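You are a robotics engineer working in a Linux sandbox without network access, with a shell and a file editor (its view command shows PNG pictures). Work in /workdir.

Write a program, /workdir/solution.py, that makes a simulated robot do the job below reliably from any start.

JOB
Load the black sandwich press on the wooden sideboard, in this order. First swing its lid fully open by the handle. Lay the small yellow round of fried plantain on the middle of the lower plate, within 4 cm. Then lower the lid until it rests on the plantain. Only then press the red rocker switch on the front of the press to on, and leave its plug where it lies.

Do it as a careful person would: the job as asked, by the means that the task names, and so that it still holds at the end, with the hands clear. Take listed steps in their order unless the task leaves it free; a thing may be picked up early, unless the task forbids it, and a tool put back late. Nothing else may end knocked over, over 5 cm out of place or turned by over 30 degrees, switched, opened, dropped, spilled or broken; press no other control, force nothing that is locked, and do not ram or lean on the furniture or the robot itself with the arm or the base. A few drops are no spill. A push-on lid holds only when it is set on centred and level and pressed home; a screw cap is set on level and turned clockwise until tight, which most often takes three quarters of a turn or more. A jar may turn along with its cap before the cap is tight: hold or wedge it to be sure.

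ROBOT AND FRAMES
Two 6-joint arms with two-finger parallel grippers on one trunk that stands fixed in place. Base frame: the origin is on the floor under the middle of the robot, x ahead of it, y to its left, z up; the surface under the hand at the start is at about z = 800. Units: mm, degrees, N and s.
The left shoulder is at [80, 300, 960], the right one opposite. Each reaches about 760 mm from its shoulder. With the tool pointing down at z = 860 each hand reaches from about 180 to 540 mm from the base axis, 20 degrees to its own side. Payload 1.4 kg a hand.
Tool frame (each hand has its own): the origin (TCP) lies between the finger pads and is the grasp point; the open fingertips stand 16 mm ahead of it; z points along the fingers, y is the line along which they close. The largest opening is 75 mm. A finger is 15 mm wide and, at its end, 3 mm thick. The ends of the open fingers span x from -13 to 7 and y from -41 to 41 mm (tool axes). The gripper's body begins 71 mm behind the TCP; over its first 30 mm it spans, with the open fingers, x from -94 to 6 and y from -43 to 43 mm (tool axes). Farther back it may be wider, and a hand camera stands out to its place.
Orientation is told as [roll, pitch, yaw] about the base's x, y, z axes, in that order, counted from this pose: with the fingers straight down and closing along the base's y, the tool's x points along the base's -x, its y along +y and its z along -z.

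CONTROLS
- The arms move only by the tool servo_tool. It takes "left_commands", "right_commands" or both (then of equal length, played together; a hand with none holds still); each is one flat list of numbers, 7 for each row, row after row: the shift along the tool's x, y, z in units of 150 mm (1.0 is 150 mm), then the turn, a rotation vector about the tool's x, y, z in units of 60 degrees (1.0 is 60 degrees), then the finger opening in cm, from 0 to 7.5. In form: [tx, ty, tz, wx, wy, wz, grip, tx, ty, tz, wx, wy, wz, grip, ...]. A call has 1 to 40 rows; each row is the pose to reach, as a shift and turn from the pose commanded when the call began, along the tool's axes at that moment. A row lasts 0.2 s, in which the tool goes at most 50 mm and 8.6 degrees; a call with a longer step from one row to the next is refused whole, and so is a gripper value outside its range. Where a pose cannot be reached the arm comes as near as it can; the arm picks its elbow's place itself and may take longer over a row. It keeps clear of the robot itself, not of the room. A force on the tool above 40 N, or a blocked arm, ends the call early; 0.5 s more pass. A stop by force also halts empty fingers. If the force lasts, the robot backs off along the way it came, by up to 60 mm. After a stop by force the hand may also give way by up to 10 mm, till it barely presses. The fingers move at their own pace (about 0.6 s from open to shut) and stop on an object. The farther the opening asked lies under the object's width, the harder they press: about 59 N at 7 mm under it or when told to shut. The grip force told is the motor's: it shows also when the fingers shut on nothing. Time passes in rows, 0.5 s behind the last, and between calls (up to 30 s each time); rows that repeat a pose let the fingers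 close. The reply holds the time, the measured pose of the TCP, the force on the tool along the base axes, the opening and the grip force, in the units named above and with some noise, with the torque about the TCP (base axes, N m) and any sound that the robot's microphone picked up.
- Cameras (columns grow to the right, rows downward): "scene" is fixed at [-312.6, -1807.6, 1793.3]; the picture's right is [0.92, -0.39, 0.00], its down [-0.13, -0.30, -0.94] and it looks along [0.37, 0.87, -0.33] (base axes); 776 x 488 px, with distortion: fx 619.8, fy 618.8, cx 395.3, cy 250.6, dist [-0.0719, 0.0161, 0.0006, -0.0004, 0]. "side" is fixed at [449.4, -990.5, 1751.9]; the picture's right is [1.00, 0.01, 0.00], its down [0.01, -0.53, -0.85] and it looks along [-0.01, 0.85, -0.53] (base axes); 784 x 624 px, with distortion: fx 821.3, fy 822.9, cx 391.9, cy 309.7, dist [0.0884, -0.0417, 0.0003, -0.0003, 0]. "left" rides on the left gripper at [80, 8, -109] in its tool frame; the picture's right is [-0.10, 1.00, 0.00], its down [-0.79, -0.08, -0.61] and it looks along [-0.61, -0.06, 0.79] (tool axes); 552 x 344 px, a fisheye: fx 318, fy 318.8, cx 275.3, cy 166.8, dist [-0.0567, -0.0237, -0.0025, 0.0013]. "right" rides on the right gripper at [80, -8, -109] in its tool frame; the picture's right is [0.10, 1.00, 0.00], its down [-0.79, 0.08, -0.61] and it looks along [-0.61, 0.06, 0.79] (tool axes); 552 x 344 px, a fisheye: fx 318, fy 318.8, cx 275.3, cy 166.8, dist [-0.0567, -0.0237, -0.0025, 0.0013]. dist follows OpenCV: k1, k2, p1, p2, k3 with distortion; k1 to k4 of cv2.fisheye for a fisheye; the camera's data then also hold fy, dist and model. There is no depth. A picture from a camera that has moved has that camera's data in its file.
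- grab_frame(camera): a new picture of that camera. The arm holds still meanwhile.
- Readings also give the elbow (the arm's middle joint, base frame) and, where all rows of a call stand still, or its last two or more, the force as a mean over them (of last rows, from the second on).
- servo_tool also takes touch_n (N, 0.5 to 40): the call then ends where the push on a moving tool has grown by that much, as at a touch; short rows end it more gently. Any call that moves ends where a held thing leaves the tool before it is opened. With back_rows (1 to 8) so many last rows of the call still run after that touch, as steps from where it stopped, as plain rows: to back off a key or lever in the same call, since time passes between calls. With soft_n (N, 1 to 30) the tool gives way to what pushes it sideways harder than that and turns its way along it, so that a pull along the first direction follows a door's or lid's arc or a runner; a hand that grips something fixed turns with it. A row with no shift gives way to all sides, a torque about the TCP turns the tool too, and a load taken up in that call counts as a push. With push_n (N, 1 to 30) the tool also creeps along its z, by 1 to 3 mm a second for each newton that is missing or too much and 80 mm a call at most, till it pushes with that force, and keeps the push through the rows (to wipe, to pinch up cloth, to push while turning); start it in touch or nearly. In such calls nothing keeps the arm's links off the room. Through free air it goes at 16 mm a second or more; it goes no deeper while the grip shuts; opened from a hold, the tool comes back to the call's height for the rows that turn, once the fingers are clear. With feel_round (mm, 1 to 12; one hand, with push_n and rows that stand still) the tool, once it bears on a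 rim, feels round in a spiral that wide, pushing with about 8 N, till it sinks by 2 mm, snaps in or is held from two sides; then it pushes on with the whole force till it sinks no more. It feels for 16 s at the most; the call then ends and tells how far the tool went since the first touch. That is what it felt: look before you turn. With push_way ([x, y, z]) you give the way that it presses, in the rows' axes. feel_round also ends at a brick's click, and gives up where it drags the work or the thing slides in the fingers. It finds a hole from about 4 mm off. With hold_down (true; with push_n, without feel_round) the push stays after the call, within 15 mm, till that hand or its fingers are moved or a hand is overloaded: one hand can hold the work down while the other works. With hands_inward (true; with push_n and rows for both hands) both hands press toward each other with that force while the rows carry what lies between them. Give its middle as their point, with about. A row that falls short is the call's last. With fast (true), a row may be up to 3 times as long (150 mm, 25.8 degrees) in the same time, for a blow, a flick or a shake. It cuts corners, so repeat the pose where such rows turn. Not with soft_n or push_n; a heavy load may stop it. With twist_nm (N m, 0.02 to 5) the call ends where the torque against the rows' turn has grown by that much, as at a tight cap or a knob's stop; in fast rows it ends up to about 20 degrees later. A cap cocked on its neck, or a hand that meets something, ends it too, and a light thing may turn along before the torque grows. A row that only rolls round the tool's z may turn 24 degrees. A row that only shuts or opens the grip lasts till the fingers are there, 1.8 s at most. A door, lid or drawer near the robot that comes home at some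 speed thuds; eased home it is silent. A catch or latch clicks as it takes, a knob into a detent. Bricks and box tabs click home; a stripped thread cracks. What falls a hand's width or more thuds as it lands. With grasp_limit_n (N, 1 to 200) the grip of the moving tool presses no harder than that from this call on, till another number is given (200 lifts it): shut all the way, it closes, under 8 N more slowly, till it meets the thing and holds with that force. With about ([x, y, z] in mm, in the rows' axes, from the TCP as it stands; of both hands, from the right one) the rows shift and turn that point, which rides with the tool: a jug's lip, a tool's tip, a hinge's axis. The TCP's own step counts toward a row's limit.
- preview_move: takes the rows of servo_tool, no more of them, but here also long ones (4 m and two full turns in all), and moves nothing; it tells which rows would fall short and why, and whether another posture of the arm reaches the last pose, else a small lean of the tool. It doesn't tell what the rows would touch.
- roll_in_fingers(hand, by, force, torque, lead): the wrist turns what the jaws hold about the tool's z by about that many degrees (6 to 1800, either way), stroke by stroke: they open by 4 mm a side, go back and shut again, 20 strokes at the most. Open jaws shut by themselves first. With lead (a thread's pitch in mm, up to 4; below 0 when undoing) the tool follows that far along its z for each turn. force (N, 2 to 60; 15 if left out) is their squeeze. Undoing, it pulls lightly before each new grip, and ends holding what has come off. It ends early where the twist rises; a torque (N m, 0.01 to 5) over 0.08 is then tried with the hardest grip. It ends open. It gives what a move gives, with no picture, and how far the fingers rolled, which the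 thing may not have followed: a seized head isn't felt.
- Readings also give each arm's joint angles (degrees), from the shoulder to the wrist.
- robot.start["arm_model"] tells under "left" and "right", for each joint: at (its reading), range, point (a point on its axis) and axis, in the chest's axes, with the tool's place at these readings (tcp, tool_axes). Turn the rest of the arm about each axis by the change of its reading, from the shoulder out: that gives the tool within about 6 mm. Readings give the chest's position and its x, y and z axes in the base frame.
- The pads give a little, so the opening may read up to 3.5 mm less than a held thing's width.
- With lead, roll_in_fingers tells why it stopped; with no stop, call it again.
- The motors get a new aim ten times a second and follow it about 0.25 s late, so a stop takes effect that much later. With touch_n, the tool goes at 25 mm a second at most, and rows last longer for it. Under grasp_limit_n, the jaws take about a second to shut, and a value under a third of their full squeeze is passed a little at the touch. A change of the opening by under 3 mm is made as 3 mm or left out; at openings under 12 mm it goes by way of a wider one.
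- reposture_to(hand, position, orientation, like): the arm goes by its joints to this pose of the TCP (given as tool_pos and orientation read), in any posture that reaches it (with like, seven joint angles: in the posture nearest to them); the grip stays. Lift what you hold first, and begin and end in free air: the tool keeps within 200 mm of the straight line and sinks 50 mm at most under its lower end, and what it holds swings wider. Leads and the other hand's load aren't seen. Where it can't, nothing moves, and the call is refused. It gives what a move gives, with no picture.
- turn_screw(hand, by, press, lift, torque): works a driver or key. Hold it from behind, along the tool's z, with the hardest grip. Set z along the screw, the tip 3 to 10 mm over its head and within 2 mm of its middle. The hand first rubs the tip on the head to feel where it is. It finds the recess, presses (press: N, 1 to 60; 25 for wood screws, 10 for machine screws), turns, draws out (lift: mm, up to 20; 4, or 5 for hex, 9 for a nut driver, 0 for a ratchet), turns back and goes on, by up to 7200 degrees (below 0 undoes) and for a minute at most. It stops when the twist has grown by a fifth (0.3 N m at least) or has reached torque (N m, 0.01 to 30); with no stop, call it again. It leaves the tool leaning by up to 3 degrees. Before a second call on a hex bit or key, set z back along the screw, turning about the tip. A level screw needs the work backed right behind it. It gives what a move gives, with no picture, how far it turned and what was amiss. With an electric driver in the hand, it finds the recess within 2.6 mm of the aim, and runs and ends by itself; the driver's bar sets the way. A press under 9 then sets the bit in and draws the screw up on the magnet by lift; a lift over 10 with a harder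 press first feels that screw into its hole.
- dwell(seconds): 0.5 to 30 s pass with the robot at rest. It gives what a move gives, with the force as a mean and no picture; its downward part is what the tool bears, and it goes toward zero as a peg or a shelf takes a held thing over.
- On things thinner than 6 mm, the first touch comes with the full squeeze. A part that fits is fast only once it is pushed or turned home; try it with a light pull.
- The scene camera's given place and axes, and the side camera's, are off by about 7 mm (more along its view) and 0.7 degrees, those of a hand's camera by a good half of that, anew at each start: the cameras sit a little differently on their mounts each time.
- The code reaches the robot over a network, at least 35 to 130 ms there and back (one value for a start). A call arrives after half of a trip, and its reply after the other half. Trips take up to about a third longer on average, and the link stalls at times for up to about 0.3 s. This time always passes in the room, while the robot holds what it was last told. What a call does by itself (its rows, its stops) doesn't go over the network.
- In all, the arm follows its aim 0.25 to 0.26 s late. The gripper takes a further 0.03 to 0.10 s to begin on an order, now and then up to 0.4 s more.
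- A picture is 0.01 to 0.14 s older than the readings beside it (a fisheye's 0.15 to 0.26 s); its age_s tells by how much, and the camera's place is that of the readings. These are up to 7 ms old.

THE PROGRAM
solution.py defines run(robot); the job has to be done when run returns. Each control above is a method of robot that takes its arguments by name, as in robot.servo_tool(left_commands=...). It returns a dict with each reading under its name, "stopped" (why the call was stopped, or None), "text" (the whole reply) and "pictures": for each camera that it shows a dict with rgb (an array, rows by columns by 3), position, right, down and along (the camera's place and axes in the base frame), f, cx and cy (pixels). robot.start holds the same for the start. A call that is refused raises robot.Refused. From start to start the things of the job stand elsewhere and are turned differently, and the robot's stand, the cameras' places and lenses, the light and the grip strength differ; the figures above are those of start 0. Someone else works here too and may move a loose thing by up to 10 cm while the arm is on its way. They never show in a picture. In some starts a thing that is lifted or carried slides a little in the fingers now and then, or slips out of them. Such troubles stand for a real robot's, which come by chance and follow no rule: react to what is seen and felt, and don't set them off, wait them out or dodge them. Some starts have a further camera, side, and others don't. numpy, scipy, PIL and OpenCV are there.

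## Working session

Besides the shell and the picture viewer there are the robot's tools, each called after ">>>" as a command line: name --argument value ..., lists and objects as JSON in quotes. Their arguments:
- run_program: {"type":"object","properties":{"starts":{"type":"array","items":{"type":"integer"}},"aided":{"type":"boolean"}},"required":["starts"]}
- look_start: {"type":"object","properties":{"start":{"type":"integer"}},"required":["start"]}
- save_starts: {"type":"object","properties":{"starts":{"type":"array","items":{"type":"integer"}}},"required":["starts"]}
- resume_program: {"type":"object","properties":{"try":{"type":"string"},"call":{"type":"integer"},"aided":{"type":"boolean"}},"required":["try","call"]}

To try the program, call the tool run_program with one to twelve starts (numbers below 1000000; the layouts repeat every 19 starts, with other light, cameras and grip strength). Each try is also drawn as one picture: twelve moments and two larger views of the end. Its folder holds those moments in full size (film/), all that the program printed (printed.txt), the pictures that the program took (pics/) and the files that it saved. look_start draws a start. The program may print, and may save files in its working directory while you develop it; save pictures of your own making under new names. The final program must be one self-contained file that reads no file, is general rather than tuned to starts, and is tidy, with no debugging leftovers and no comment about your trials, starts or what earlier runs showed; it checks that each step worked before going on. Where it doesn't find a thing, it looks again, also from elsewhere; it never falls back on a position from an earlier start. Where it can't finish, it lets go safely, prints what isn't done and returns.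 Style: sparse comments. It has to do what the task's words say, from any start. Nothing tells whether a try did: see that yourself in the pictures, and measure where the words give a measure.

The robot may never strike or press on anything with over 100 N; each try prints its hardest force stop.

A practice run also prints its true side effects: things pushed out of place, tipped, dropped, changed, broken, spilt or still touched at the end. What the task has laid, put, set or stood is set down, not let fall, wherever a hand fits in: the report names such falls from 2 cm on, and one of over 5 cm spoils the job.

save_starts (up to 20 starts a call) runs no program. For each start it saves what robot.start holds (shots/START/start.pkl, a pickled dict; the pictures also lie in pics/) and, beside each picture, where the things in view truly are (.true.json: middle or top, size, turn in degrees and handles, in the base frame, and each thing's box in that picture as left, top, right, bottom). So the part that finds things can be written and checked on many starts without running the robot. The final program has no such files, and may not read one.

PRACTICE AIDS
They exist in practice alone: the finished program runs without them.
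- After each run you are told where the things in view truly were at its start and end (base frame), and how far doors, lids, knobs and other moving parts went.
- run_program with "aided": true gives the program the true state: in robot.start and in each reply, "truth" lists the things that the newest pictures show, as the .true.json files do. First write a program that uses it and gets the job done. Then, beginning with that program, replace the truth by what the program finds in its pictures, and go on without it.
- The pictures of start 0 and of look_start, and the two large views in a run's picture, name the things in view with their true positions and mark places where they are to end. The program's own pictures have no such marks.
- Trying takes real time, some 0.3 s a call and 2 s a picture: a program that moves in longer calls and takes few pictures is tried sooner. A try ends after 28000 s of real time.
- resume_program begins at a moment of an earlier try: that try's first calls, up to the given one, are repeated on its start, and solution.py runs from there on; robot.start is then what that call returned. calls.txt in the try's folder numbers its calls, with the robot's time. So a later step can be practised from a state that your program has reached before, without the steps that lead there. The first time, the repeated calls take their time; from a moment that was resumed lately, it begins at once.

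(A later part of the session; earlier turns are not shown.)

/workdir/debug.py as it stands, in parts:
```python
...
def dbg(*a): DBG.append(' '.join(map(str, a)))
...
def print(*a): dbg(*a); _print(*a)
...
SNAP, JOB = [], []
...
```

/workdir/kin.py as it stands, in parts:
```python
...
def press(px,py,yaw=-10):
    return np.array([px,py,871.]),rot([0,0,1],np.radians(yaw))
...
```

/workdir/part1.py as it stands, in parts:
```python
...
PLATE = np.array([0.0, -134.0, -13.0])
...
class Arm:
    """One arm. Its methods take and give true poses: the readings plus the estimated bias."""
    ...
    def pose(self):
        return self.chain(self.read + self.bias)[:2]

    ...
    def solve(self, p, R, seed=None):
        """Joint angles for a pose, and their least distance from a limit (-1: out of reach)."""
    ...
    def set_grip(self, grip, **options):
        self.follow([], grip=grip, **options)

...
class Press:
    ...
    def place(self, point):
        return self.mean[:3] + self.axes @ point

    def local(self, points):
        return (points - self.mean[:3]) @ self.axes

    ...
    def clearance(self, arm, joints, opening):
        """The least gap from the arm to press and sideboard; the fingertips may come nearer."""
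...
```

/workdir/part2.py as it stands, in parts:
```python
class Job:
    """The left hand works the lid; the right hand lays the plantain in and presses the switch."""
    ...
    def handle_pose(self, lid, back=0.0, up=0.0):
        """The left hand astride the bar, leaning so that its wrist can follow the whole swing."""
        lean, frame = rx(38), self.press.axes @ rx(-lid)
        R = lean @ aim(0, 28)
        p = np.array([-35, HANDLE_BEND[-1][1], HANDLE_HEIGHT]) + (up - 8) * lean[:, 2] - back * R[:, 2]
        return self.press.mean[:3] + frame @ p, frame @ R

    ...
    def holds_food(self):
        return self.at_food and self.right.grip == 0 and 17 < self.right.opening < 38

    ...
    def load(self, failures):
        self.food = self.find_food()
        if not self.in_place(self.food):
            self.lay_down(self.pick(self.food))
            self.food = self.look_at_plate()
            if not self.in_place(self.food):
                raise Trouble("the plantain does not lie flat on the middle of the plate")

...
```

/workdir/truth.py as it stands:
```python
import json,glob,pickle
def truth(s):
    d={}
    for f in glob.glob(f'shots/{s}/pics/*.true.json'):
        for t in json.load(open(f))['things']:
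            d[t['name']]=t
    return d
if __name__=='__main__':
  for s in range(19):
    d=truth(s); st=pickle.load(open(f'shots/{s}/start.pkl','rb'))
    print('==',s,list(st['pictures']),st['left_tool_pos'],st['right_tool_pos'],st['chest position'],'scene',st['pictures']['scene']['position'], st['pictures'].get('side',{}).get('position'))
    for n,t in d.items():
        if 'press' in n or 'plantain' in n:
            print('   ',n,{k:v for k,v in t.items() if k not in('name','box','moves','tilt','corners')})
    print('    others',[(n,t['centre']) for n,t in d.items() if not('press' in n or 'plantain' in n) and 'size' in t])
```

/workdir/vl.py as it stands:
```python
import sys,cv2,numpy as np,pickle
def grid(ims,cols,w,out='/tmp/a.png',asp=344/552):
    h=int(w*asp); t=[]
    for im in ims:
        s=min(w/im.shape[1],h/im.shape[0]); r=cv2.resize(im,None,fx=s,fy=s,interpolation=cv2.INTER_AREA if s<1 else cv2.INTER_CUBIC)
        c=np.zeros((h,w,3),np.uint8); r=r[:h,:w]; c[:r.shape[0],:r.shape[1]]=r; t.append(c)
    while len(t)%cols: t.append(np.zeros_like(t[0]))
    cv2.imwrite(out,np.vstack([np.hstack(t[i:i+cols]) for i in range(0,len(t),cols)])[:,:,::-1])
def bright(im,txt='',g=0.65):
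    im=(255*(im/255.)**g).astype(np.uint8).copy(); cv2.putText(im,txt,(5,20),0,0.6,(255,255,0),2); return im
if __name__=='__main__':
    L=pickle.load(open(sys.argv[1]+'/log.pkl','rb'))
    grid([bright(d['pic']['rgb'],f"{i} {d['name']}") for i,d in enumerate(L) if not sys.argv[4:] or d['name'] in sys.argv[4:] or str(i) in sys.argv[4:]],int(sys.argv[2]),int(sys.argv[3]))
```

```bash
cd /workdir && sed -n 305,375p part1.py; cat part1.py part2.py > solution.py; python -c "import solution" ; awk 'length>120' solution.py; python -m pyflakes solution.py 2>&1 | head
```

```text
class View:
    """A picture from a hand camera, balanced on the dark grey of the gripper."""

    def __init__(self, arm, empty=True):
        self.arm = arm
        self.lens = arm.robot.grab_frame(camera=arm.side)["pictures"][arm.side]
        R = camera_axes(self.lens).T @ arm.eye_axes
        self.q = arm.solve(self.lens["position"] - R @ arm.eye, R, arm.read)[0]
        rgb = cv2.GaussianBlur(self.lens["rgb"].astype(np.float32), (0, 0), 0.7)
        own = rgb[self.gripper_mask(0) > 0]
        low, high = np.percentile(own.sum(1), [15, 55])
        grey = np.median(own[(own.sum(1) >= low) & (own.sum(1) <= high)], 0) + 1
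        red, green, blue = (rgb / grey).transpose(2, 0, 1)
        self.bright = rgb.mean(2)
        self.backdrop = 2 * red - blue  # low on press and gripper, high on wood and walls
        self.smooth = cv2.GaussianBlur(np.log(np.clip(self.backdrop, 0.8, 2.8)), (0, 0), 2.5)
        self.tint = (green - blue) * (red > green)
        self.yellow = self.tint / (green + blue + 0.4)
        self.red = (red - green) / (red + green + 0.4)
        if empty:
            self.sight_fingers()
        self.gripper = self.gripper_mask(2)
        coloured = ((self.yellow > 0.22) | (self.red > 0.33) & (self.bright > 25)).astype(np.uint8)
        self.hidden = self.gripper_mask(7) | cv2.dilate(coloured, np.ones((7, 7)))
        self.red_spots = [blob.mean(0) for blob in self.blobs(self.red * (self.bright > 15), 0.33)
                          if self.shows(blob, self.gripper).all()]

    def pixels(self, points):
        """Where points given in the camera's axes show."""
        lens, off = self.lens, norm(points[..., :2]) + 1e-9
        angle = np.minimum(np.arctan2(off, points[..., 2]), 1.4)
        bent = angle * np.polyval([*lens["dist"][::-1], 1], angle ** 2)
        return points[..., :2] * (bent / off)[..., None] * [lens["f"], lens["fy"]] + [lens["cx"], lens["cy"]]

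    def rays(self, pixels):
        lens = self.lens
        flat = (pixels - np.array([lens["cx"], lens["cy"]])) / [lens["f"], lens["fy"]]
        angle = bent = norm(flat)[..., None]
        for _ in range(12):
            angle = bent / np.polyval([*lens["dist"][::-1], 1], angle ** 2)
        return np.concatenate([unit(flat) * np.sin(angle), np.cos(angle)], -1)

    def camera(self, bias=None):
        """The true place of the camera and its axes, as rows."""
        p, R = self.arm.chain(self.q + (self.arm.bias if bias is None else bias))[:2]
        return p + R @ (self.arm.eye + self.arm.eye_shift), self.arm.eye_axes @ R.T

    def tool_pixels(self, points):
        return self.pixels((points - self.arm.eye - self.arm.eye_shift) @ self.arm.eye_axes.T)

    def gripper_mask(self, margin):
        rows, columns = np.indices(self.lens["rgb"].shape[:2])
        mask = (np.hypot(columns - self.lens["cx"], rows - self.lens["cy"]) > 318).astype(np.uint8)
        finger = np.vstack([FINGER_OUTLINE, [(-94, 5, -60), (6, 25, -75)]]) + [0, self.arm.opening / 2, 0]
        body = np.array(list(itertools.product((-94, 8), (-50, 50), (-64, -100))), float)
        for corners in (finger, finger * [1, -1, 1], body):
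            points = np.vstack([(corners + corner) / 2 for corner in corners])
            cv2.fillConvexPoly(mask, cv2.convexHull(self.tool_pixels(points).astype(np.int32)), 1)
        return cv2.dilate(mask, cv2.getStructuringElement(cv2.MORPH_ELLIPSE, (2 * margin + 1,) * 2))

    def shows(self, pixels, mask):
        inside = ((pixels > 3) & (pixels < np.array(mask.shape[::-1]) - 4)).all(-1)
        return inside & (sample(mask, pixels, 0) == 0)

    def contrast(self, pixels, outward):
        rise = sample(self.smooth, pixels + 4 * outward, 0) - sample(self.smooth, pixels - 4 * outward, 0)
        return np.tanh(rise / 0.6)

    def edges(self, pixels, outward, reach):
python3.13: No module named pyflakes
```

```bash
cd /workdir && cat > faults.py <<'EOF'

# ---- deliberate faults (practice only): let the plantain go at three points of the carry ----
PLAN = ['lifted', 'gate', 'plate']
_line = Arm.line
def drop(arm):
    dbg(' >>> DROP', PLAN.pop(0), arm.pose()[0])
    arm.set_grip(45, hold=3); arm.set_grip(0, hold=3)
def line(s, p, R=None, **k):
    _line(s, p, R, **k)
    job = JOB[-1]
    if s.side == 'right' and PLAN and job.holds_food():
        loc = job.press.local(p); top = job.press.place(PLATE)[2] + 48
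        if PLAN[0] == 'lifted' and k.get('mm') == 8 and 'hold' not in k: drop(s)
        elif PLAN[0] == 'gate' and k.get('mm') == 12 and abs(p[2] - top) < 1: drop(s)
        elif PLAN[0] == 'plate' and k.get('mm') == 15 and abs(p[2] - top) < 1: drop(s)
Arm.line = line
EOF
cat part1.py part2.py debug.py faults.py > solution.py && python -c "import solution"
```

```text
(no output)
```

>>> run_program --starts '[3,7,16,18]' --aided true

```text
start 3: the program ran to its end; ended at 270 s after 171 calls; force stops 0; side effects: fried plantain round was let fall 3 cm into its place; picture: runs/021_start3/film.png
truly, at the start (base frame, mm): sandwich press plate middle [522.0, 163.0, 893.0], turned to -0.0 degrees (shut 0.0, open 100.0); fried plantain round middle [497.0, -135.0, 811.0], turned 87.0 degrees; sandwich press switch middle [611.0, 31.0, 828.0], turned to -7.0 degrees (shut -7.0, open 7.0); sandwich press plug middle [429.0, 370.0, 821.0], turned -90.0 degrees; sandwich press cord middle [453.0, 344.0, 837.0]; sandwich press middle [526.0, 185.0, 834.0], turned -10.0 degrees; lantern switch middle [486.0, 480.0, 835.0], turned to -0.0 degrees (shut 0.0, open 44.0); lantern bail middle [504.0, 480.0, 978.0], turned to 0.1 degrees (shut -80.0, open 80.0); radio middle [602.0, -521.0, 896.0], turned -95.0 degrees; radio volume knob middle [546.0, -568.0, 856.0], turned to 0.0 degrees (shut 0.0, open 270.0); storm lantern middle [550.0, 480.0, 897.0], turned -90.0 degrees; coin middle [394.0, -604.0, 811.0], turned 129.0 degrees; trinket dish middle [410.0, -620.0, 812.0], turned 90.0 degrees; door key middle [410.0, -620.0, 812.0], turned 120.0 degrees; coin middle [432.0, -620.0, 809.0], turned 170.0 degrees; radio tuning knob middle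 [542.0, -615.0, 856.0], turned to 0.0 degrees (shut 0.0, open 270.0)
truly, at the end (base frame, mm): sandwich press plate middle [555.0, 346.0, 1006.0], turned to 100.0 degrees (shut 0.0, open 100.0); fried plantain round middle [531.0, 174.0, 869.0], turned -179.0 degrees; second sandwich press plate top [523.0, 169.0, 858.0], turned -10.0 degrees; sandwich press switch middle [611.0, 31.0, 828.0], turned to -7.0 degrees (shut -7.0, open 7.0); lantern bail middle [504.0, 480.0, 978.0], turned to 0.1 degrees (shut -80.0, open 80.0); sandwich press middle [526.0, 185.0, 834.0], turned -10.0 degrees; storm lantern middle [550.0, 480.0, 897.0], turned -90.0 degrees; storm lantern plug middle [738.0, 350.0, 1000.0], turned -90.0 degrees; top sideboard drawer middle [464.0, 0.0, 630.0], slid to 0.0 (shut 0.0, open 308.0); sandwich press cord middle [453.0, 344.0, 837.0]; lantern switch middle [486.0, 480.0, 835.0], turned to -0.0 degrees (shut 0.0, open 44.0); sandwich press plug middle [429.0, 370.0, 821.0], turned -90.0 degrees; storm lantern cord middle [692.0, 385.0, 845.0]
truly, parts that move: sandwich press plate turns from 0 (shut) to 100 (open) degrees: -0 at the start, -0 to 100 on the way, 100 at the end; sandwich press switch turns from -7 (shut) to 7 (open) degrees: -7 at the start, -7 to -7 on the way, -7 at the end; lantern switch turns from 0 (shut) to 44 (open) degrees: -0 at the start, -0 to -0 on the way, -0 at the end; lantern bail turns from -80 (shut) to 80 (open) degrees: 0.1 at the start, 0.1 to 0.1 on the way, 0.1 at the end; radio volume knob turns from 0 (shut) to 270 (open) degrees: 0 at the start, 0 to 0 on the way, 0 at the end; radio tuning knob turns from 0 (shut) to 270 (open) degrees: 0 at the start, 0 to 0 on the way, 0 at the end; top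 sideboard drawer slides from 0 (shut) to 308 (open) mm: 0 at the start, 0 to 0 on the way, 0 at the end; middle sideboard drawer slides from 0 (shut) to 308 (open) mm: 0 at the start, 0 to 0 on the way, 0 at the end
Trying again to lay the plantain on the plate: the plantain slipped out.
Trying again to lay the plantain on the plate: the plantain slipped out.
Trying again to lay the plantain on the plate: the plantain slipped out.
Trying again to lay the plantain on the plate: the plantain was not found.
Trying again to lay the plantain on the plate: the plantain was not found.
Trying again to lay the plantain on the plate: the plantain was not found.
Trying again to lay the plantain on the plate: the plantain was not found.
Stopped: the plantain was not found. Not done: lay the plantain on the plate, lower the lid onto it, switch the press on.
Could not draw back: the left hand cannot reach [ 330.  228. 1205.].

start 7: the program ran to its end; ended at 223 s after 123 calls; force stops 0; side effects: fried plantain round was let fall 3 cm into its place; picture: runs/021_start7/film.png
truly, at the start (base frame, mm): sandwich press plate middle [572.0, 113.0, 893.0], turned to -0.0 degrees (shut 0.0, open 100.0); fried plantain round middle [481.0, -203.0, 811.0], turned -162.0 degrees; sandwich press switch middle [661.0, -19.0, 828.0], turned to -7.0 degrees (shut -7.0, open 7.0); sandwich press plug middle [479.0, 320.0, 821.0], turned -90.0 degrees; sandwich press cord middle [503.0, 294.0, 837.0]; lantern switch middle [536.0, 430.0, 835.0], turned to -0.0 degrees (shut 0.0, open 44.0); lantern bail middle [554.0, 430.0, 978.0], turned to 0.1 degrees (shut -80.0, open 80.0); storm lantern middle [600.0, 430.0, 897.0], turned -90.0 degrees; sandwich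 press middle [576.0, 135.0, 834.0], turned -10.0 degrees; coin middle [444.0, -654.0, 811.0], turned 129.0 degrees; radio middle [652.0, -571.0, 896.0], turned -95.0 degrees; top sideboard drawer middle [514.0, -50.0, 630.0], slid to 0.0 (shut 0.0, open 308.0); radio volume knob middle [596.0, -618.0, 856.0], turned to 0.0 degrees (shut 0.0, open 270.0); trinket dish middle [460.0, -670.0, 812.0], turned 90.0 degrees; door key middle [460.0, -670.0, 812.0], turned 120.0 degrees; coin middle [482.0, -670.0, 809.0], turned 170.0 degrees
truly, at the end (base frame, mm): sandwich press plate middle [573.0, 115.0, 905.0], turned to 5.1 degrees (shut 0.0, open 100.0); fried plantain round middle [578.0, 116.0, 869.0], turned -132.0 degrees; sandwich press switch middle [661.0, -18.0, 827.0], turned to 7.0 degrees (shut -7.0, open 7.0); sandwich press cord middle [503.0, 295.0, 837.0]; sandwich press plug middle [479.0, 320.0, 821.0], turned -90.0 degrees; sandwich press middle [576.0, 136.0, 834.0], turned -10.0 degrees; lantern bail middle [554.0, 430.0, 978.0], turned to 0.1 degrees (shut -80.0, open 80.0); lantern switch middle [536.0, 430.0, 835.0], turned to -0.0 degrees (shut 0.0, open 44.0); storm lantern middle [600.0, 430.0, 897.0], turned -90.0 degrees; radio middle [652.0, -571.0, 896.0], turned -95.0 degrees; radio volume knob middle [596.0, -618.0, 856.0], turned to 0.0 degrees (shut 0.0, open 270.0); storm lantern plug middle [788.0, 300.0, 1000.0], turned -90.0 degrees
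truly, parts that move: sandwich press plate turns from 0 (shut) to 100 (open) degrees: -0 at the start, -0 to 100 on the way, 5.1 at the end; sandwich press switch turns from -7 (shut) to 7 (open) degrees: -7 at the start, -7 to 7 on the way, 7 at the end; lantern switch turns from 0 (shut) to 44 (open) degrees: -0 at the start, -0 to -0 on the way, -0 at the end; lantern bail turns from -80 (shut) to 80 (open) degrees: 0.1 at the start, 0.1 to 0.1 on the way, 0.1 at the end; top sideboard drawer slides from 0 (shut) to 308 (open) mm: 0 at the start, 0 to 0 on the way, 0 at the end; radio volume knob turns from 0 (shut) to 270 (open) degrees: 0 at the start, 0 to 0 on the way, 0 at the end; radio tuning knob turns from 0 (shut) to 270 (open) degrees: 0 at the start, 0 to 0 on the way, 0 at the end; middle sideboard drawer slides from 0 (shut) to 308 (open) mm: 0 at the start, 0 to 0 on the way, 0 at the end
Trying again to lay the plantain on the plate: the plantain slipped out.
Trying again to lay the plantain on the plate: the plantain slipped out.
Trying again to lay the plantain on the plate: the plantain slipped out.
The press is loaded, shut on the plantain and switched on.

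start 16: the program ran to its end; ended at 229 s after 131 calls; force stops 0; side effects: none; picture: runs/021_start16/film.png
truly, at the start (base frame, mm): sandwich press plate middle [522.0, 163.0, 893.0], turned to -0.0 degrees (shut 0.0, open 100.0); fried plantain round middle [341.0, -146.0, 811.0], turned 19.0 degrees; sandwich press switch middle [611.0, 31.0, 828.0], turned to -7.0 degrees (shut -7.0, open 7.0); sandwich press plug middle [429.0, 370.0, 821.0], turned -90.0 degrees; sandwich press cord middle [453.0, 344.0, 837.0]; lantern switch middle [486.0, 480.0, 835.0], turned to -0.0 degrees (shut 0.0, open 44.0); sandwich press middle [526.0, 185.0, 834.0], turned -10.0 degrees; lantern bail middle [504.0, 480.0, 978.0], turned to 0.1 degrees (shut -80.0, open 80.0); storm lantern middle [550.0, 480.0, 897.0], turned -90.0 degrees; radio middle [602.0, -521.0, 896.0], turned -95.0 degrees; radio volume knob middle [546.0, -568.0, 856.0], turned to 0.0 degrees (shut 0.0, open 270.0); coin middle [394.0, -604.0, 811.0], turned 129.0 degrees; trinket dish middle [410.0, -620.0, 812.0], turned 90.0 degrees; door key middle [410.0, -620.0, 812.0], turned 120.0 degrees; coin middle [432.0, -620.0, 809.0], turned 170.0 degrees; radio tuning knob middle [542.0, -615.0, 856.0], turned to 0.0 degrees (shut 0.0, open 270.0)
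truly, at the end (base frame, mm): sandwich press plate middle [523.0, 165.0, 904.0], turned to 4.7 degrees (shut 0.0, open 100.0); fried plantain round middle [511.0, 156.0, 869.0], turned -146.0 degrees; sandwich press switch middle [611.0, 32.0, 827.0], turned to 7.0 degrees (shut -7.0, open 7.0); sandwich press cord middle [453.0, 345.0, 837.0]; sandwich press plug middle [429.0, 370.0, 821.0], turned -90.0 degrees; sandwich press middle [526.0, 186.0, 834.0], turned -10.0 degrees; lantern bail middle [504.0, 480.0, 978.0], turned to 0.1 degrees (shut -80.0, open 80.0); radio middle [602.0, -521.0, 896.0], turned -95.0 degrees; lantern switch middle [486.0, 480.0, 835.0], turned to -0.0 degrees (shut 0.0, open 44.0); storm lantern middle [550.0, 480.0, 897.0], turned -90.0 degrees; radio volume knob middle [546.0, -568.0, 856.0], turned to 0.0 degrees (shut 0.0, open 270.0); storm lantern plug middle [738.0, 350.0, 1000.0], turned -90.0 degrees
truly, parts that move: sandwich press plate turns from 0 (shut) to 100 (open) degrees: -0 at the start, -0 to 100 on the way, 4.7 at the end; sandwich press switch turns from -7 (shut) to 7 (open) degrees: -7 at the start, -7 to 7 on the way, 7 at the end; lantern switch turns from 0 (shut) to 44 (open) degrees: -0 at the start, -0 to -0 on the way, -0 at the end; lantern bail turns from -80 (shut) to 80 (open) degrees: 0.1 at the start, 0.1 to 0.1 on the way, 0.1 at the end; radio volume knob turns from 0 (shut) to 270 (open) degrees: 0 at the start, 0 to 0 on the way, 0 at the end; radio tuning knob turns from 0 (shut) to 270 (open) degrees: 0 at the start, 0 to 0 on the way, 0 at the end; top sideboard drawer slides from 0 (shut) to 308 (open) mm: 0 at the start, 0 to 0 on the way, 0 at the end; middle sideboard drawer slides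 from 0 (shut) to 308 (open) mm: 0 at the start, 0 to 0 on the way, 0 at the end
Trying again to lay the plantain on the plate: the plantain slipped out.
Trying again to lay the plantain on the plate: the plantain slipped out.
Trying again to lay the plantain on the plate: the plantain slipped out.
The press is loaded, shut on the plantain and switched on.

start 18: the program ran to its end; ended at 224 s after 122 calls; force stops 0; side effects: fried plantain round was let fall 3 cm into its place; picture: runs/021_start18/film.png
truly, at the start (base frame, mm): sandwich press plate middle [472.0, 63.0, 893.0], turned to -0.0 degrees (shut 0.0, open 100.0); fried plantain round middle [374.0, -207.0, 811.0], turned 55.0 degrees; sandwich press switch middle [561.0, -69.0, 828.0], turned to -7.0 degrees (shut -7.0, open 7.0); sandwich press plug middle [379.0, 270.0, 821.0], turned -90.0 degrees; sandwich press cord middle [403.0, 244.0, 837.0]; lantern switch middle [436.0, 380.0, 835.0], turned to -0.0 degrees (shut 0.0, open 44.0); lantern bail middle [454.0, 380.0, 978.0], turned to 0.1 degrees (shut -80.0, open 80.0); storm lantern middle [500.0, 380.0, 897.0], turned -90.0 degrees; sandwich press middle [476.0, 85.0, 834.0], turned -10.0 degrees; top sideboard drawer middle [414.0, -100.0, 630.0], slid to 0.0 (shut 0.0, open 308.0); storm lantern cord middle [642.0, 285.0, 845.0]; radio middle [552.0, -621.0, 896.0], turned -95.0 degrees; radio volume knob middle [496.0, -668.0, 856.0], turned to 0.0 degrees (shut 0.0, open 270.0); storm lantern plug middle [688.0, 250.0, 1000.0], turned -90.0 degrees; radio tuning knob middle [492.0, -715.0, 856.0], turned to 0.0 degrees (shut 0.0, open 270.0); trinket dish middle [360.0, -720.0, 812.0], turned 90.0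 degrees
truly, at the end (base frame, mm): sandwich press plate middle [473.0, 65.0, 905.0], turned to 5.0 degrees (shut 0.0, open 100.0); fried plantain round middle [474.0, 64.0, 869.0], turned 85.0 degrees; sandwich press switch middle [561.0, -68.0, 827.0], turned to 7.0 degrees (shut -7.0, open 7.0); sandwich press cord middle [403.0, 244.0, 837.0]; sandwich press plug middle [379.0, 270.0, 821.0], turned -90.0 degrees; sandwich press middle [476.0, 86.0, 834.0], turned -10.0 degrees; lantern bail middle [454.0, 380.0, 978.0], turned to 0.1 degrees (shut -80.0, open 80.0); radio middle [552.0, -621.0, 896.0], turned -95.0 degrees; lantern switch middle [436.0, 380.0, 835.0], turned to -0.0 degrees (shut 0.0, open 44.0); storm lantern middle [500.0, 380.0, 897.0], turned -90.0 degrees; top sideboard drawer middle [414.0, -100.0, 630.0], slid to 0.0 (shut 0.0, open 308.0); radio volume knob middle [496.0, -668.0, 856.0], turned to 0.0 degrees (shut 0.0, open 270.0); storm lantern plug middle [688.0, 250.0, 1000.0], turned -90.0 degrees
truly, parts that move: sandwich press plate turns from 0 (shut) to 100 (open) degrees: -0 at the start, -0 to 100 on the way, 5 at the end; sandwich press switch turns from -7 (shut) to 7 (open) degrees: -7 at the start, -7 to 7 on the way, 7 at the end; lantern switch turns from 0 (shut) to 44 (open) degrees: -0 at the start, -0 to -0 on the way, -0 at the end; lantern bail turns from -80 (shut) to 80 (open) degrees: 0.1 at the start, 0.1 to 0.1 on the way, 0.1 at the end; top sideboard drawer slides from 0 (shut) to 308 (open) mm: 0 at the start, 0 to 0 on the way, 0 at the end; radio volume knob turns from 0 (shut) to 270 (open) degrees: 0 at the start, 0 to 0 on the way, 0 at the end; radio tuning knob turns from 0 (shut) to 270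 (open) degrees: 0 at the start, 0 to 0 on the way, 0 at the end; middle sideboard drawer slides from 0 (shut) to 308 (open) mm: 0 at the start, 0 to 0 on the way, 0 at the end
Trying again to lay the plantain on the plate: the plantain slipped out.
Trying again to lay the plantain on the plate: the plantain slipped out.
Trying again to lay the plantain on the plate: the plantain slipped out.
The press is loaded, shut on the plantain and switched on.
```

```bash
cd /workdir && cat runs/021_start3/dbg.txt | cut -c1-200 | sed -n 1,140p; cat show.py
```

```text
 fit#0 r 0.89/59 lid 0.1 [562.5 302.9 870.7 -11.7] b[-0.4 -0.2 -0.5  0.6 -0.4  2. ] true -0.0 [547.0, 301.0]
 fit#1 r 0.96/87 lid 0.1 [549.8 304.7 870.5 -10.4] b[-0.4  0.5 -1.1  1.3 -0.1  0.8] true -0.0 [547.0, 301.0]
 fit#2 l 0.93/107 lid 0.1 [553.3 301.1 870.1 -10.5] b[-0.2 -1.9 -0.1 -0.6  0.2 -1. ] true -0.0 [547.0, 301.0]
 fit#3 l 0.78/122 lid 0.2 [561.7 296.7 870.2 -11. ] b[ 0.1 -0.5 -0.3 -1.7 -0.4 -1.2] true -0.0 [547.0, 301.0]
 fit#4 l 0.80/90 lid 0.4 [561.  296.1 870.3 -10.7] b[ 0.4 -0.2 -0.5 -1.9 -0.1 -0.4] true -0.0 [547.0, 301.0]
 settle l t35.5 miss [ 0.4 -0.6 -0.2] F[-3.1  3.1  1. ]
 swing 0>102 hand 100.3 op 21.8 miss [-2.6 -4.6  4.9] F[-3.3 -4.2 -1.2]
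 fit#6 r 0.87/80 lid 100.5 [561.1 296.6 870.4 -10.7] b[-1.3  1.  -1.7  1.2 -0.3  0.4] true 100.0 [547.0, 301.0]
 fit#7 r 0.95/127 lid 100.6 [561.6 296.  870.4 -11. ] b[-1.5  1.  -1.3  1.6 -0.4  0.2] true 100.0 [547.0, 301.0]
 food#7 None true [497.0, -135.0, 811.0] 0
 food#8 [ 498.9 -147.5  812.2] up1 pl0 wh1 0.36 true [497.0, -135.0, 811.0] 0
 food#9 [ 500.4 -142.8  811.1] up1 pl0 wh1 0.21 true [497.0, -135.0, 811.0] 0
 choose [ 494.7 -144.9  818.2] head 20 dip 48 gap 12 elbow 117
 food#10 [ 504.9 -143.6  810.6] up1 pl0 wh1 0.29 true [497.0, -135.0, 811.0] 0
 food#11 [ 506.5 -142.7  809. ] up1 pl0 wh1 0.54 true [497.0, -135.0, 811.0] 0
 settle r t69.6 miss [-0.7 -0.3  0.3] F[-3.4  0.2  2.2]
 >>> DROP lifted [ 494.7 -146.6  838.4]
 held [19.9 -0.4 19.7] 0.0
Trying again to lay the plantain on the plate: the plantain slipped out.
 food#13 [ 492.5 -146.8  811.2] up1 pl0 wh1 0.26 true [489.0, -139.0, 811.0] 0
 choose [ 486.8 -148.8  818.2] head 20 dip 48 gap 12 elbow 120
 food#14 [ 497.6 -147.   810.5] up1 pl0 wh1 0.26 true [489.0, -139.0, 811.0] 0
 food#15 [ 498.9 -146.   808.7] up1 pl0 wh1 0.67 true [489.0, -139.0, 811.0] 0
 settle r t97.9 miss [-0.8 -0.5 -1.8] F[-1.5 -1.  -0.3]
 held [ 2.4 -0.4 10.2] 29.7
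 choose [531.  160.2 878.7] head 44 dip 38 gap 16 elbow 53
 >>> DROP gate [480.3 -12.2 894.3]
 held None 0.0
Trying again to lay the plantain on the plate: the plantain slipped out.
 food#18 [433.5 -70.2 812.5] up1 pl0 wh1 0.33 true [428.0, -61.0, 811.0] 180
 choose [428.3 -73.4 818.2] head 32 dip 48 gap 12 elbow 125
 food#19 [436.3 -63.9 812.2] up1 pl0 wh1 0.35 true [428.0, -61.0, 811.0] 180
 food#20 [436.6 -63.3 810.9] up1 pl0 wh1 0.40 true [428.0, -61.0, 811.0] 180
 settle r t134.2 miss [0.2 0.  0.3] F[-1.9 -3.3  0.4]
 held [ 4.8 -0.2 11.7] 29.4
 choose [531.4 160.3 881.4] head 44 dip 38 gap 19 elbow 52
 >>> DROP plate [531.6 159.2 911.1]
 held None 0.0
Trying again to lay the plantain on the plate: the plantain slipped out.
 food#23 None true [531.0, 174.0, 869.0] 180
 food#24 [529.3 145.9 873.6] up1 pl1 wh1 0.47 true [531.0, 174.0, 869.0] 180
 food#25 [ 818.9 -804.9  813.9] up1 pl0 wh0 0.55 true [531.0, 174.0, 869.0] 180
 food#26 [534.9 152.5 869.7] up1 pl1 wh0 0.60 true [531.0, 174.0, 869.0] 180
 food#27 [539.9 164.6 869.6] up1 pl1 wh0 0.62 true [531.0, 174.0, 869.0] 180
 food#28 [534.4 162.6 873.3] up1 pl1 wh1 0.41 true [531.0, 174.0, 869.0] 180
 food#29 [538.6 156.8 872. ] up1 pl1 wh1 0.36 true [531.0, 174.0, 869.0] 180
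 fit#30 r 0.95/136 lid 100.6 [561.6 295.8 870.4 -11. ] b[-1.7  1.  -1.4  1.7 -0.4  0.2] true 100.0 [547.0, 301.0]
 food#30 [538.6 161.3 872.4] up1 pl1 wh1 0.35 true [531.0, 174.0, 869.0] 180
Trying again to lay the plantain on the plate: the plantain was not found.
 food#31 None true [531.0, 174.0, 869.0] 180
 food#32 [531.1 145.5 873.1] up1 pl1 wh1 0.38 true [531.0, 174.0, 869.0] 180
 food#33 [523.3 147.6 872.9] up1 pl1 wh0 0.66 true [531.0, 174.0, 869.0] 180
 food#34 [536.3 150.3 869.5] up1 pl1 wh0 0.56 true [531.0, 174.0, 869.0] 180
 food#35 [539.7 161.5 870.7] up1 pl1 wh0 0.67 true [531.0, 174.0, 869.0] 180
 food#36 [535.4 160.8 873.8] up1 pl1 wh1 0.46 true [531.0, 174.0, 869.0] 180
 food#37 [538.6 154.  872.7] up1 pl1 wh1 0.41 true [531.0, 174.0, 869.0] 180
 fit#38 r 0.93/130 lid 100.5 [561.6 295.6 870.4 -11. ] b[-1.7  1.1 -1.4  1.7 -0.4  0.2] true 100.0 [547.0, 301.0]
 food#38 [539.7 162.6 871.6] up1 pl1 wh1 0.31 true [531.0, 174.0, 869.0] 180
Trying again to lay the plantain on the plate: the plantain was not found.
 food#39 None true [531.0, 174.0, 869.0] 180
 food#40 [530.3 144.9 873.3] up1 pl1 wh1 0.49 true [531.0, 174.0, 869.0] 180
 food#41 [519.9 143.  874.6] up1 pl1 wh0 0.89 true [531.0, 174.0, 869.0] 180
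 food#42 [536.5 150.7 869.3] up1 pl1 wh0 0.53 true [531.0, 174.0, 869.0] 180
 food#43 [539.3 161.3 870.8] up1 pl1 wh0 0.61 true [531.0, 174.0, 869.0] 180
 food#44 [532.2 158.1 874.9] up1 pl1 wh1 0.47 true [531.0, 174.0, 869.0] 180
 food#45 [538.9 154.  872.5] up1 pl1 wh1 0.41 true [531.0, 174.0, 869.0] 180
 fit#46 r 0.94/131 lid 100.5 [561.6 295.5 870.4 -11. ] b[-1.7  1.1 -1.5  1.7 -0.5  0.1] true 100.0 [547.0, 301.0]
 food#46 [539.4 162.  872. ] up1 pl1 wh1 0.39 true [531.0, 174.0, 869.0] 180
Trying again to lay the plantain on the plate: the plantain was not found.
 food#47 None true [531.0, 174.0, 869.0] 180
 food#48 [529.7 144.3 873.8] up1 pl1 wh1 0.47 true [531.0, 174.0, 869.0] 180
 food#49 [522.  147.9 873.4] up1 pl1 wh0 0.88 true [531.0, 174.0, 869.0] 180
 food#50 [535.9 149.9 870.1] up1 pl1 wh0 0.43 true [531.0, 174.0, 869.0] 180
 food#51 [540.3 162.4 869.3] up1 pl1 wh0 0.61 true [531.0, 174.0, 869.0] 180
 food#52 [534.5 159.1 873.8] up1 pl1 wh1 0.40 true [531.0, 174.0, 869.0] 180
 food#53 [538.5 154.  872.1] up1 pl1 wh1 0.35 true [531.0, 174.0, 869.0] 180
 fit#54 r 0.95/134 lid 100.5 [561.6 295.5 870.4 -11. ] b[-1.7  1.1 -1.5  1.8 -0.5  0.1] true 100.0 [547.0, 301.0]
 food#54 [539.4 162.  871.9] up1 pl1 wh1 0.39 true [531.0, 174.0, 869.0] 180
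Trying again to lay the plantain on the plate: the plantain was not found.
 food#55 None true [531.0, 174.0, 869.0] 180
 food#56 [531.9 147.6 873. ] up1 pl1 wh1 0.47 true [531.0, 174.0, 869.0] 180
 food#57 [523.5 147.3 873.3] up1 pl1 wh0 0.73 true [531.0, 174.0, 869.0] 180
 food#58 [534.9 148.1 870.9] up1 pl1 wh0 0.47 true [531.0, 174.0, 869.0] 180
 food#59 [540.4 162.5 869.5] up1 pl1 wh0 0.58 true [531.0, 174.0, 869.0] 180
 food#60 [534.3 159.9 873.3] up1 pl1 wh1 0.37 true [531.0, 174.0, 869.0] 180
 food#61 [539.5 155.1 871.7] up1 pl1 wh1 0.36 true [531.0, 174.0, 869.0] 180
 fit#62 r 0.94/134 lid 100.5 [561.6 295.5 870.4 -11. ] b[-1.7  1.1 -1.5  1.8 -0.5  0.1] true 100.0 [547.0, 301.0]
 food#62 [538.6 160.9 872.7] up1 pl1 wh1 0.41 true [531.0, 174.0, 869.0] 180
Stopped: the plantain was not found. Not done: lay the plantain on the plate, lower the lid onto it, switch the press on.
Could not draw back: the left hand cannot reach [ 330.  228. 1205.].
import sys,pickle,numpy as np
from vl import grid,bright
L=pickle.load(open(sys.argv[1]+'/log.pkl','rb'))
G=[(k['camera'],x) for kind,k,x in L if kind=='grab']
sel=[int(a) for a in sys.argv[4:]] or range(len(G))
grid([bright(G[i][1]['pictures'][G[i][0]]['rgb'],f'{i} {G[i][0]}') for i in sel],int(sys.argv[2]),int(sys.argv[3]))
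```

```bash
cd /workdir && cat mock2.py | head -80; ls shots | tr '\n' ' '
```

```text
# kinematic dry run with perception replaced by truth
import sys,pickle,numpy as np,types
from truth import truth
S=types.ModuleType('S'); exec(open('part1.py').read()+open('part2.py').read(),S.__dict__)
from scipy.spatial.transform import Rotation as Rot
np.set_printoptions(precision=0,suppress=True,linewidth=200)
def go(n,shift=(0,0),lying=None):
    T=truth(n); piv=np.array(T['sandwich press plate']['pivot']); W=dict(food=np.array(T['fried plantain round']['centre'])+[*shift,0],lid=0,axis=S.UP,held=None,calls=0,rows=0,gap={},on=False)
    if lying is not None: W['axis']=S.rz(lying)[0]; W['food'][2]+=5
    class Mock:
        Refused=KeyError
        def __init__(s): s.start=pickle.load(open(f'shots/{n}/start.pkl','rb')); s.st=dict(s.start); s.arms={h:S.Arm(s,h) for h in('left','right')}
        def servo_tool(s,**k):
            h='left' if 'left_commands' in k else 'right'; a=s.arms[h]; c=np.array(k[h+'_commands']).reshape(-1,7); p0,R0=a.chain(a.sent)[:2]; W['calls']+=1; W['rows']+=len(c); pl,Rl=p0,R0
            for r in c:
                p=p0+R0@r[:3]*150; R=R0@S.expm(r[3:6]*60); a.sent,m=a.solve(p,R); assert m>0 and S.norm(p-pl)<50 and S.norm(S.logm(R@Rl.T))<8.6; pl,Rl=p,R
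                J=W.get('job')
                if J and J.found:
                    if not(h=='left' and J.at_handle): g=J.press.clearance(a,[a.sent],r[6]*10); key=h[0]+str(J.steps_done); W['gap'][key]=min(W['gap'].get(key,999),round(g))
                    P,rad=a.hull(a.sent,r[6]*10); W['gap']['wall']=min(W['gap'].get('wall',999),round((piv[0]+207-P[:,0]-rad).min()))
                    d=np.hypot(np.maximum(S.norm(P[:,:2]-piv[:2]-[3,179])-55,0),np.maximum(P[:,2]-1000,0))-rad; W['gap']['lantern']=min(W['gap'].get('lantern',999),round(d.min()))
                    d=S.norm(np.maximum(abs(P-[piv[0]+55,piv[1]-822,900])-[110,110,110],0))-rad; W['gap']['radio']=min(W['gap'].get('radio',999),round(d.min()))
                    o=s.arms['left' if h=='right' else 'right']; P2,r2=o.hull(o.sent,75); W['gap']['arms']=min(W['gap'].get('arms',999),round((S.norm(P[:,None]-P2)-rad[:,None]-r2).min()))
            op=c[-1,6]*10; pv=s.st[h+'_opening']
            if h=='left' and op==0: op=21; W['lid']=np.clip(J.hand_angle(),5.2,100); W['lidheld']=1
            if h=='right' and op==0 and (W['held'] is not None or S.norm(p-W['food'])<25):
                op=30
                if W['held'] is None: W['held']=((W['food']-p)@R,W['axis']@R)
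                W['food']=p+R@W['held'][0]; W['axis']=R@W['held'][1]
            elif h=='right' and W['held'] is not None:
                W['held']=None; W['tilt']=np.degrees(np.arccos(min(1,abs(W['axis'][2])))); W['axis']=S.UP
            s.st[h+'_joint angles']=np.insert(a.sent,2,0); s.st[h+'_opening']=op; s.st[h+'_tool_pos']=p; s.st[h+'_orientation']=Rot.from_matrix(R@S.DOWN.T).as_euler('xyz',degrees=True)
            s.st['heard']='click' if h=='right' and S.norm(p+R@S.TIP-piv-S.rz(-10)@S.ROCKER_ON_SIDE)<4 and J.steps_done==3 else None
            if h=='left' and op==21: a2=J.left; a2.read=a.sent; W['lid']=float(np.clip(J.hand_angle(),5.2,100))
            return dict(s.st)
    class V:
        def __init__(s,arm,empty=True): pass
        def held_food(s): return W['held'][0]
    def fit(s,*a,**k): s.mean[:4]=[*piv,-10]; s.lid=W['lid']; return True
    S.View=V; S.Press.sees_rocker=S.Press.find=S.Press.track=S.Press.fit=S.Press.agrees=fit; S.Job.lamp_lit=lambda s,v:False
    S.Press.food_in=lambda s,v:S.Food(W['food'].copy(),W['food'][2],W['axis'],W['food'][2]>850,True,0)
    ch=CH; out=[]
    def choose(s,P,op,*a,**k):
        r=ch(s,P,op,*a,**k); out.append('%.0f:%.0f/%.0f'%(s.right.solve(*r)[0][2],np.degrees(np.arctan2(r[1][1,2],r[1][0,2])),np.degrees(np.arctan2(-r[1][2,2],-r[1][2,0] if op else np.hypot(*r[1][:2,2]))))); return r
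    S.Job.choose=choose
    J=W['job']=S.Job(Mock()); J.steps_done=0
    try: J.run(); res='ok'
    except S.Trouble as e: res=str(e)
    print(n,piv[:2],res,out,'tilt',round(W.get('tilt',-1)),'off',round(S.norm((W['food']-piv-S.rz(-10)@S.PLATE)[:2])),W['calls'],W['rows'],W['gap'])
CH=S.Job.choose
if __name__=='__main__':
    for n in sys.argv[1:]: go(int(n))
0 1 10 1000 11 12 13 14 15 16 17 18 19 2 20 21 3 30 37 38 4 49 5 5011 56 6 7 8 9 
```

```bash
cd /workdir && export OMP_NUM_THREADS=1 && cat > reach.py <<'EOF'
import sys,pickle,numpy as np,types
from truth import truth
S=types.ModuleType('S'); exec(open('part1.py').read()+open('part2.py').read(),S.__dict__)
np.set_printoptions(precision=0,suppress=True,linewidth=200)
seen=set()
for n in range(19):
    piv=np.array(truth(n)['sandwich press plate']['pivot'])
    if tuple(piv[:2]) in seen: continue
    seen.add(tuple(piv[:2]))
    class M: start=pickle.load(open(f'shots/{n}/start.pkl','rb'))
    J=S.Job(M); J.press.mean[:4]=[*piv,-10]
    print(n,piv)
    for lid in (5,50,80,100):
        J.press.lid=lid; q=None
        for a in np.linspace(0,lid,20): q,r=J.left.solve(*J.handle_pose(a),q)
        out=[]
        for back,up in ((0,0),(30,0),(60,0),(70,15),(70,40),(70,60),(70,70),(30,30),(30,50),(0,40),(0,60)):
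            q2,r=J.left.solve(*J.handle_pose(lid,back,up),q); out.append(f'{back}/{up}:{r:.0f}|{J.press.clearance(J.left,[q2],58):.0f}')
        print('  ',lid,q,' '.join(out))
EOF
python reach.py
```

```text
0 [547. 201. 871.]
   5 [ 58.  46.  78.  10. 146.   3.] 0/0:32|14 30/0:30|26 60/0:28|28 70/15:27|38 70/40:27|58 70/60:26|76 70/70:26|85 30/30:29|35 30/50:29|50 0/40:31|33 0/60:31|47
   50 [ 37.   9.  87.  23. 108.  23.] 0/0:65|14 30/0:63|27 60/0:59|28 70/15:54|38 70/40:49|58 70/60:44|76 70/70:41|85 30/30:56|35 30/50:51|50 0/40:56|33 0/60:52|47
   80 [ 6.  0. 91. 21. 68. 37.] 0/0:66|14 30/0:64|27 60/0:61|28 70/15:56|38 70/40:51|58 70/60:47|76 70/70:44|85 30/30:58|35 30/50:54|50 0/40:59|33 0/60:55|47
   100 [-14.   6.  94.   9.  42.  51.] 0/0:40|14 30/0:37|27 60/0:33|28 70/15:30|38 70/40:27|58 70/60:26|76 70/70:25|85 30/30:34|35 30/50:31|50 0/40:36|33 0/60:34|47
2 [547. 251. 871.]
   5 [ 55.  37.  94.  -1. 143.  -1.] 0/0:35|14 30/0:32|27 60/0:30|28 70/15:29|38 70/40:28|58 70/60:28|76 70/70:28|85 30/30:31|35 30/50:31|50 0/40:33|33 0/60:33|47
   50 [ 31.   3.  94.  21. 103.  20.] 0/0:67|14 30/0:64|27 60/0:60|28 70/15:55|38 70/40:50|58 70/60:45|76 70/70:43|85 30/30:57|35 30/50:53|50 0/40:58|33 0/60:54|47
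   80 [-2.  0. 91. 23. 60. 33.] 0/0:58|14 30/0:56|27 60/0:53|28 70/15:50|38 70/40:47|58 70/60:42|76 70/70:40|85 30/30:53|35 30/50:51|50 0/40:54|33 0/60:52|47
   100 [-21.   9.  89.  14.  36.  46.] 0/0:34|14 30/0:30|27 60/0:26|28 70/15:24|38 70/40:22|58 70/60:20|76 70/70:19|85 30/30:27|35 30/50:25|50 0/40:30|33 0/60:28|47
3 [547. 301. 871.]
   5 [ 51.  30. 108. -10. 140.  -5.] 0/0:38|14 30/0:35|27 60/0:33|28 70/15:31|38 70/40:30|58 70/60:30|76 70/70:29|85 30/30:34|35 30/50:33|50 0/40:36|33 0/60:35|47
   50 [ 23.  -2. 100.  20.  96.  17.] 0/0:68|14 30/0:64|27 60/0:60|28 70/15:55|38 70/40:50|58 70/60:45|76 70/70:43|85 30/30:58|35 30/50:53|50 0/40:59|33 0/60:54|47
   80 [-11.   2.  88.  26.  53.  29.] 0/0:51|14 30/0:48|27 60/0:44|28 70/15:42|38 70/40:40|58 70/60:36|76 70/70:33|85 30/30:45|35 30/50:43|50 0/40:47|33 0/60:45|47
   100 [-28.  15.  81.  21.  30.  41.] 0/0:28|14 30/0:24|27 60/0:21|28 70/15:19|38 70/40:17|58 70/60:16|76 70/70:15|85 30/30:22|35 30/50:20|50 0/40:24|33 0/60:23|47
4 [497. 251. 871.]
   5 [ 60.  33. 101.   3. 147.   5.] 0/0:31|14 30/0:29|26 60/0:26|28 70/15:25|38 70/40:25|58 70/60:25|76 70/70:24|85 30/30:28|35 30/50:27|50 0/40:30|33 0/60:29|47
   50 [ 35.  -6. 103.  22. 107.  23.] 0/0:66|14 30/0:62|27 60/0:57|28 70/15:52|38 70/40:47|58 70/60:43|76 70/70:40|85 30/30:55|35 30/50:51|50 0/40:57|33 0/60:53|47
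   80 [ -3. -10. 100.  24.  60.  33.] 0/0:58|14 30/0:55|27 60/0:51|28 70/15:48|38 70/40:44|58 70/60:39|76 70/70:36|85 30/30:51|35 30/50:49|50 0/40:53|33 0/60:51|47
   100 [-24.  -1.  99.  15.  33.  44.] 0/0:31|14 30/0:27|27 60/0:22|28 70/15:20|38 70/40:18|58 70/60:16|76 70/70:16|85 30/30:24|35 30/50:22|50 0/40:27|33 0/60:25|47
7 [597. 251. 871.]
   5 [ 50.  43.  85.  -1. 140.  -6.] 0/0:38|14 30/0:36|27 60/0:34|28 70/15:33|38 70/40:32|58 70/60:31|76 70/70:31|85 30/30:35|35 30/50:34|50 0/40:37|33 0/60:36|47
   50 [27. 13. 83. 22. 99. 18.] 0/0:66|14 30/0:64|27 60/0:61|28 70/15:57|38 70/40:51|58 70/60:46|76 70/70:43|85 30/30:57|35 30/50:52|50 0/40:57|33 0/60:52|47
   80 [-2. 11. 78. 24. 61. 33.] 0/0:59|14 30/0:56|27 60/0:54|28 70/15:52|38 70/40:48|58 70/60:42|76 70/70:39|85 30/30:54|35 30/50:50|50 0/40:55|33 0/60:49|47
   100 [-19.  20.  76.  15.  38.  48.] 0/0:36|14 30/0:33|27 60/0:30|28 70/15:27|38 70/40:25|58 70/60:23|76 70/70:23|85 30/30:30|35 30/50:28|50 0/40:32|33 0/60:30|47
15 [597. 301. 871.]
   5 [ 46.  36.  99. -10. 136. -10.] 0/0:42|14 30/0:39|27 60/0:37|28 70/15:36|38 70/40:35|58 70/60:34|76 70/70:33|85 30/30:38|35 30/50:37|50 0/40:40|33 0/60:39|47
   50 [20.  8. 89. 20. 93. 15.] 0/0:68|14 30/0:65|27 60/0:62|28 70/15:57|38 70/40:51|58 70/60:46|76 70/70:44|85 30/30:58|35 30/50:53|50 0/40:58|33 0/60:53|47
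   80 [-9. 13. 76. 27. 54. 30.] 0/0:52|14 30/0:49|27 60/0:47|28 70/15:44|38 70/40:42|58 70/60:36|76 70/70:32|85 30/30:47|35 30/50:45|50 0/40:49|33 0/60:44|47
   100 [-25.  25.  67.  22.  32.  44.] 0/0:30|14 30/0:27|27 60/0:24|28 70/15:22|38 70/40:20|58 70/60:19|76 70/70:-1|82 30/30:25|35 30/50:23|50 0/40:27|33 0/60:26|47
18 [497. 201. 871.]
   5 [ 63.  42.  85.  14. 149.  10.] 0/0:29|14 30/0:27|26 60/0:25|28 70/15:24|38 70/40:24|58 70/60:24|76 70/70:24|85 30/30:26|35 30/50:26|50 0/40:28|33 0/60:27|47
   50 [ 42.   1.  96.  23. 113.  26.] 0/0:65|14 30/0:61|27 60/0:57|28 70/15:52|38 70/40:46|58 70/60:42|76 70/70:39|85 30/30:55|35 30/50:50|50 0/40:56|33 0/60:52|47
   80 [  7. -10. 101.  22.  69.  37.] 0/0:66|14 30/0:62|27 60/0:58|28 70/15:53|38 70/40:48|58 70/60:44|76 70/70:42|85 30/30:57|35 30/50:53|50 0/40:59|33 0/60:55|47
   100 [-16.  -5. 104.  10.  40.  49.] 0/0:38|14 30/0:34|27 60/0:30|28 70/15:26|38 70/40:24|58 70/60:22|76 70/70:21|85 30/30:31|35 30/50:28|50 0/40:33|33 0/60:31|47
```

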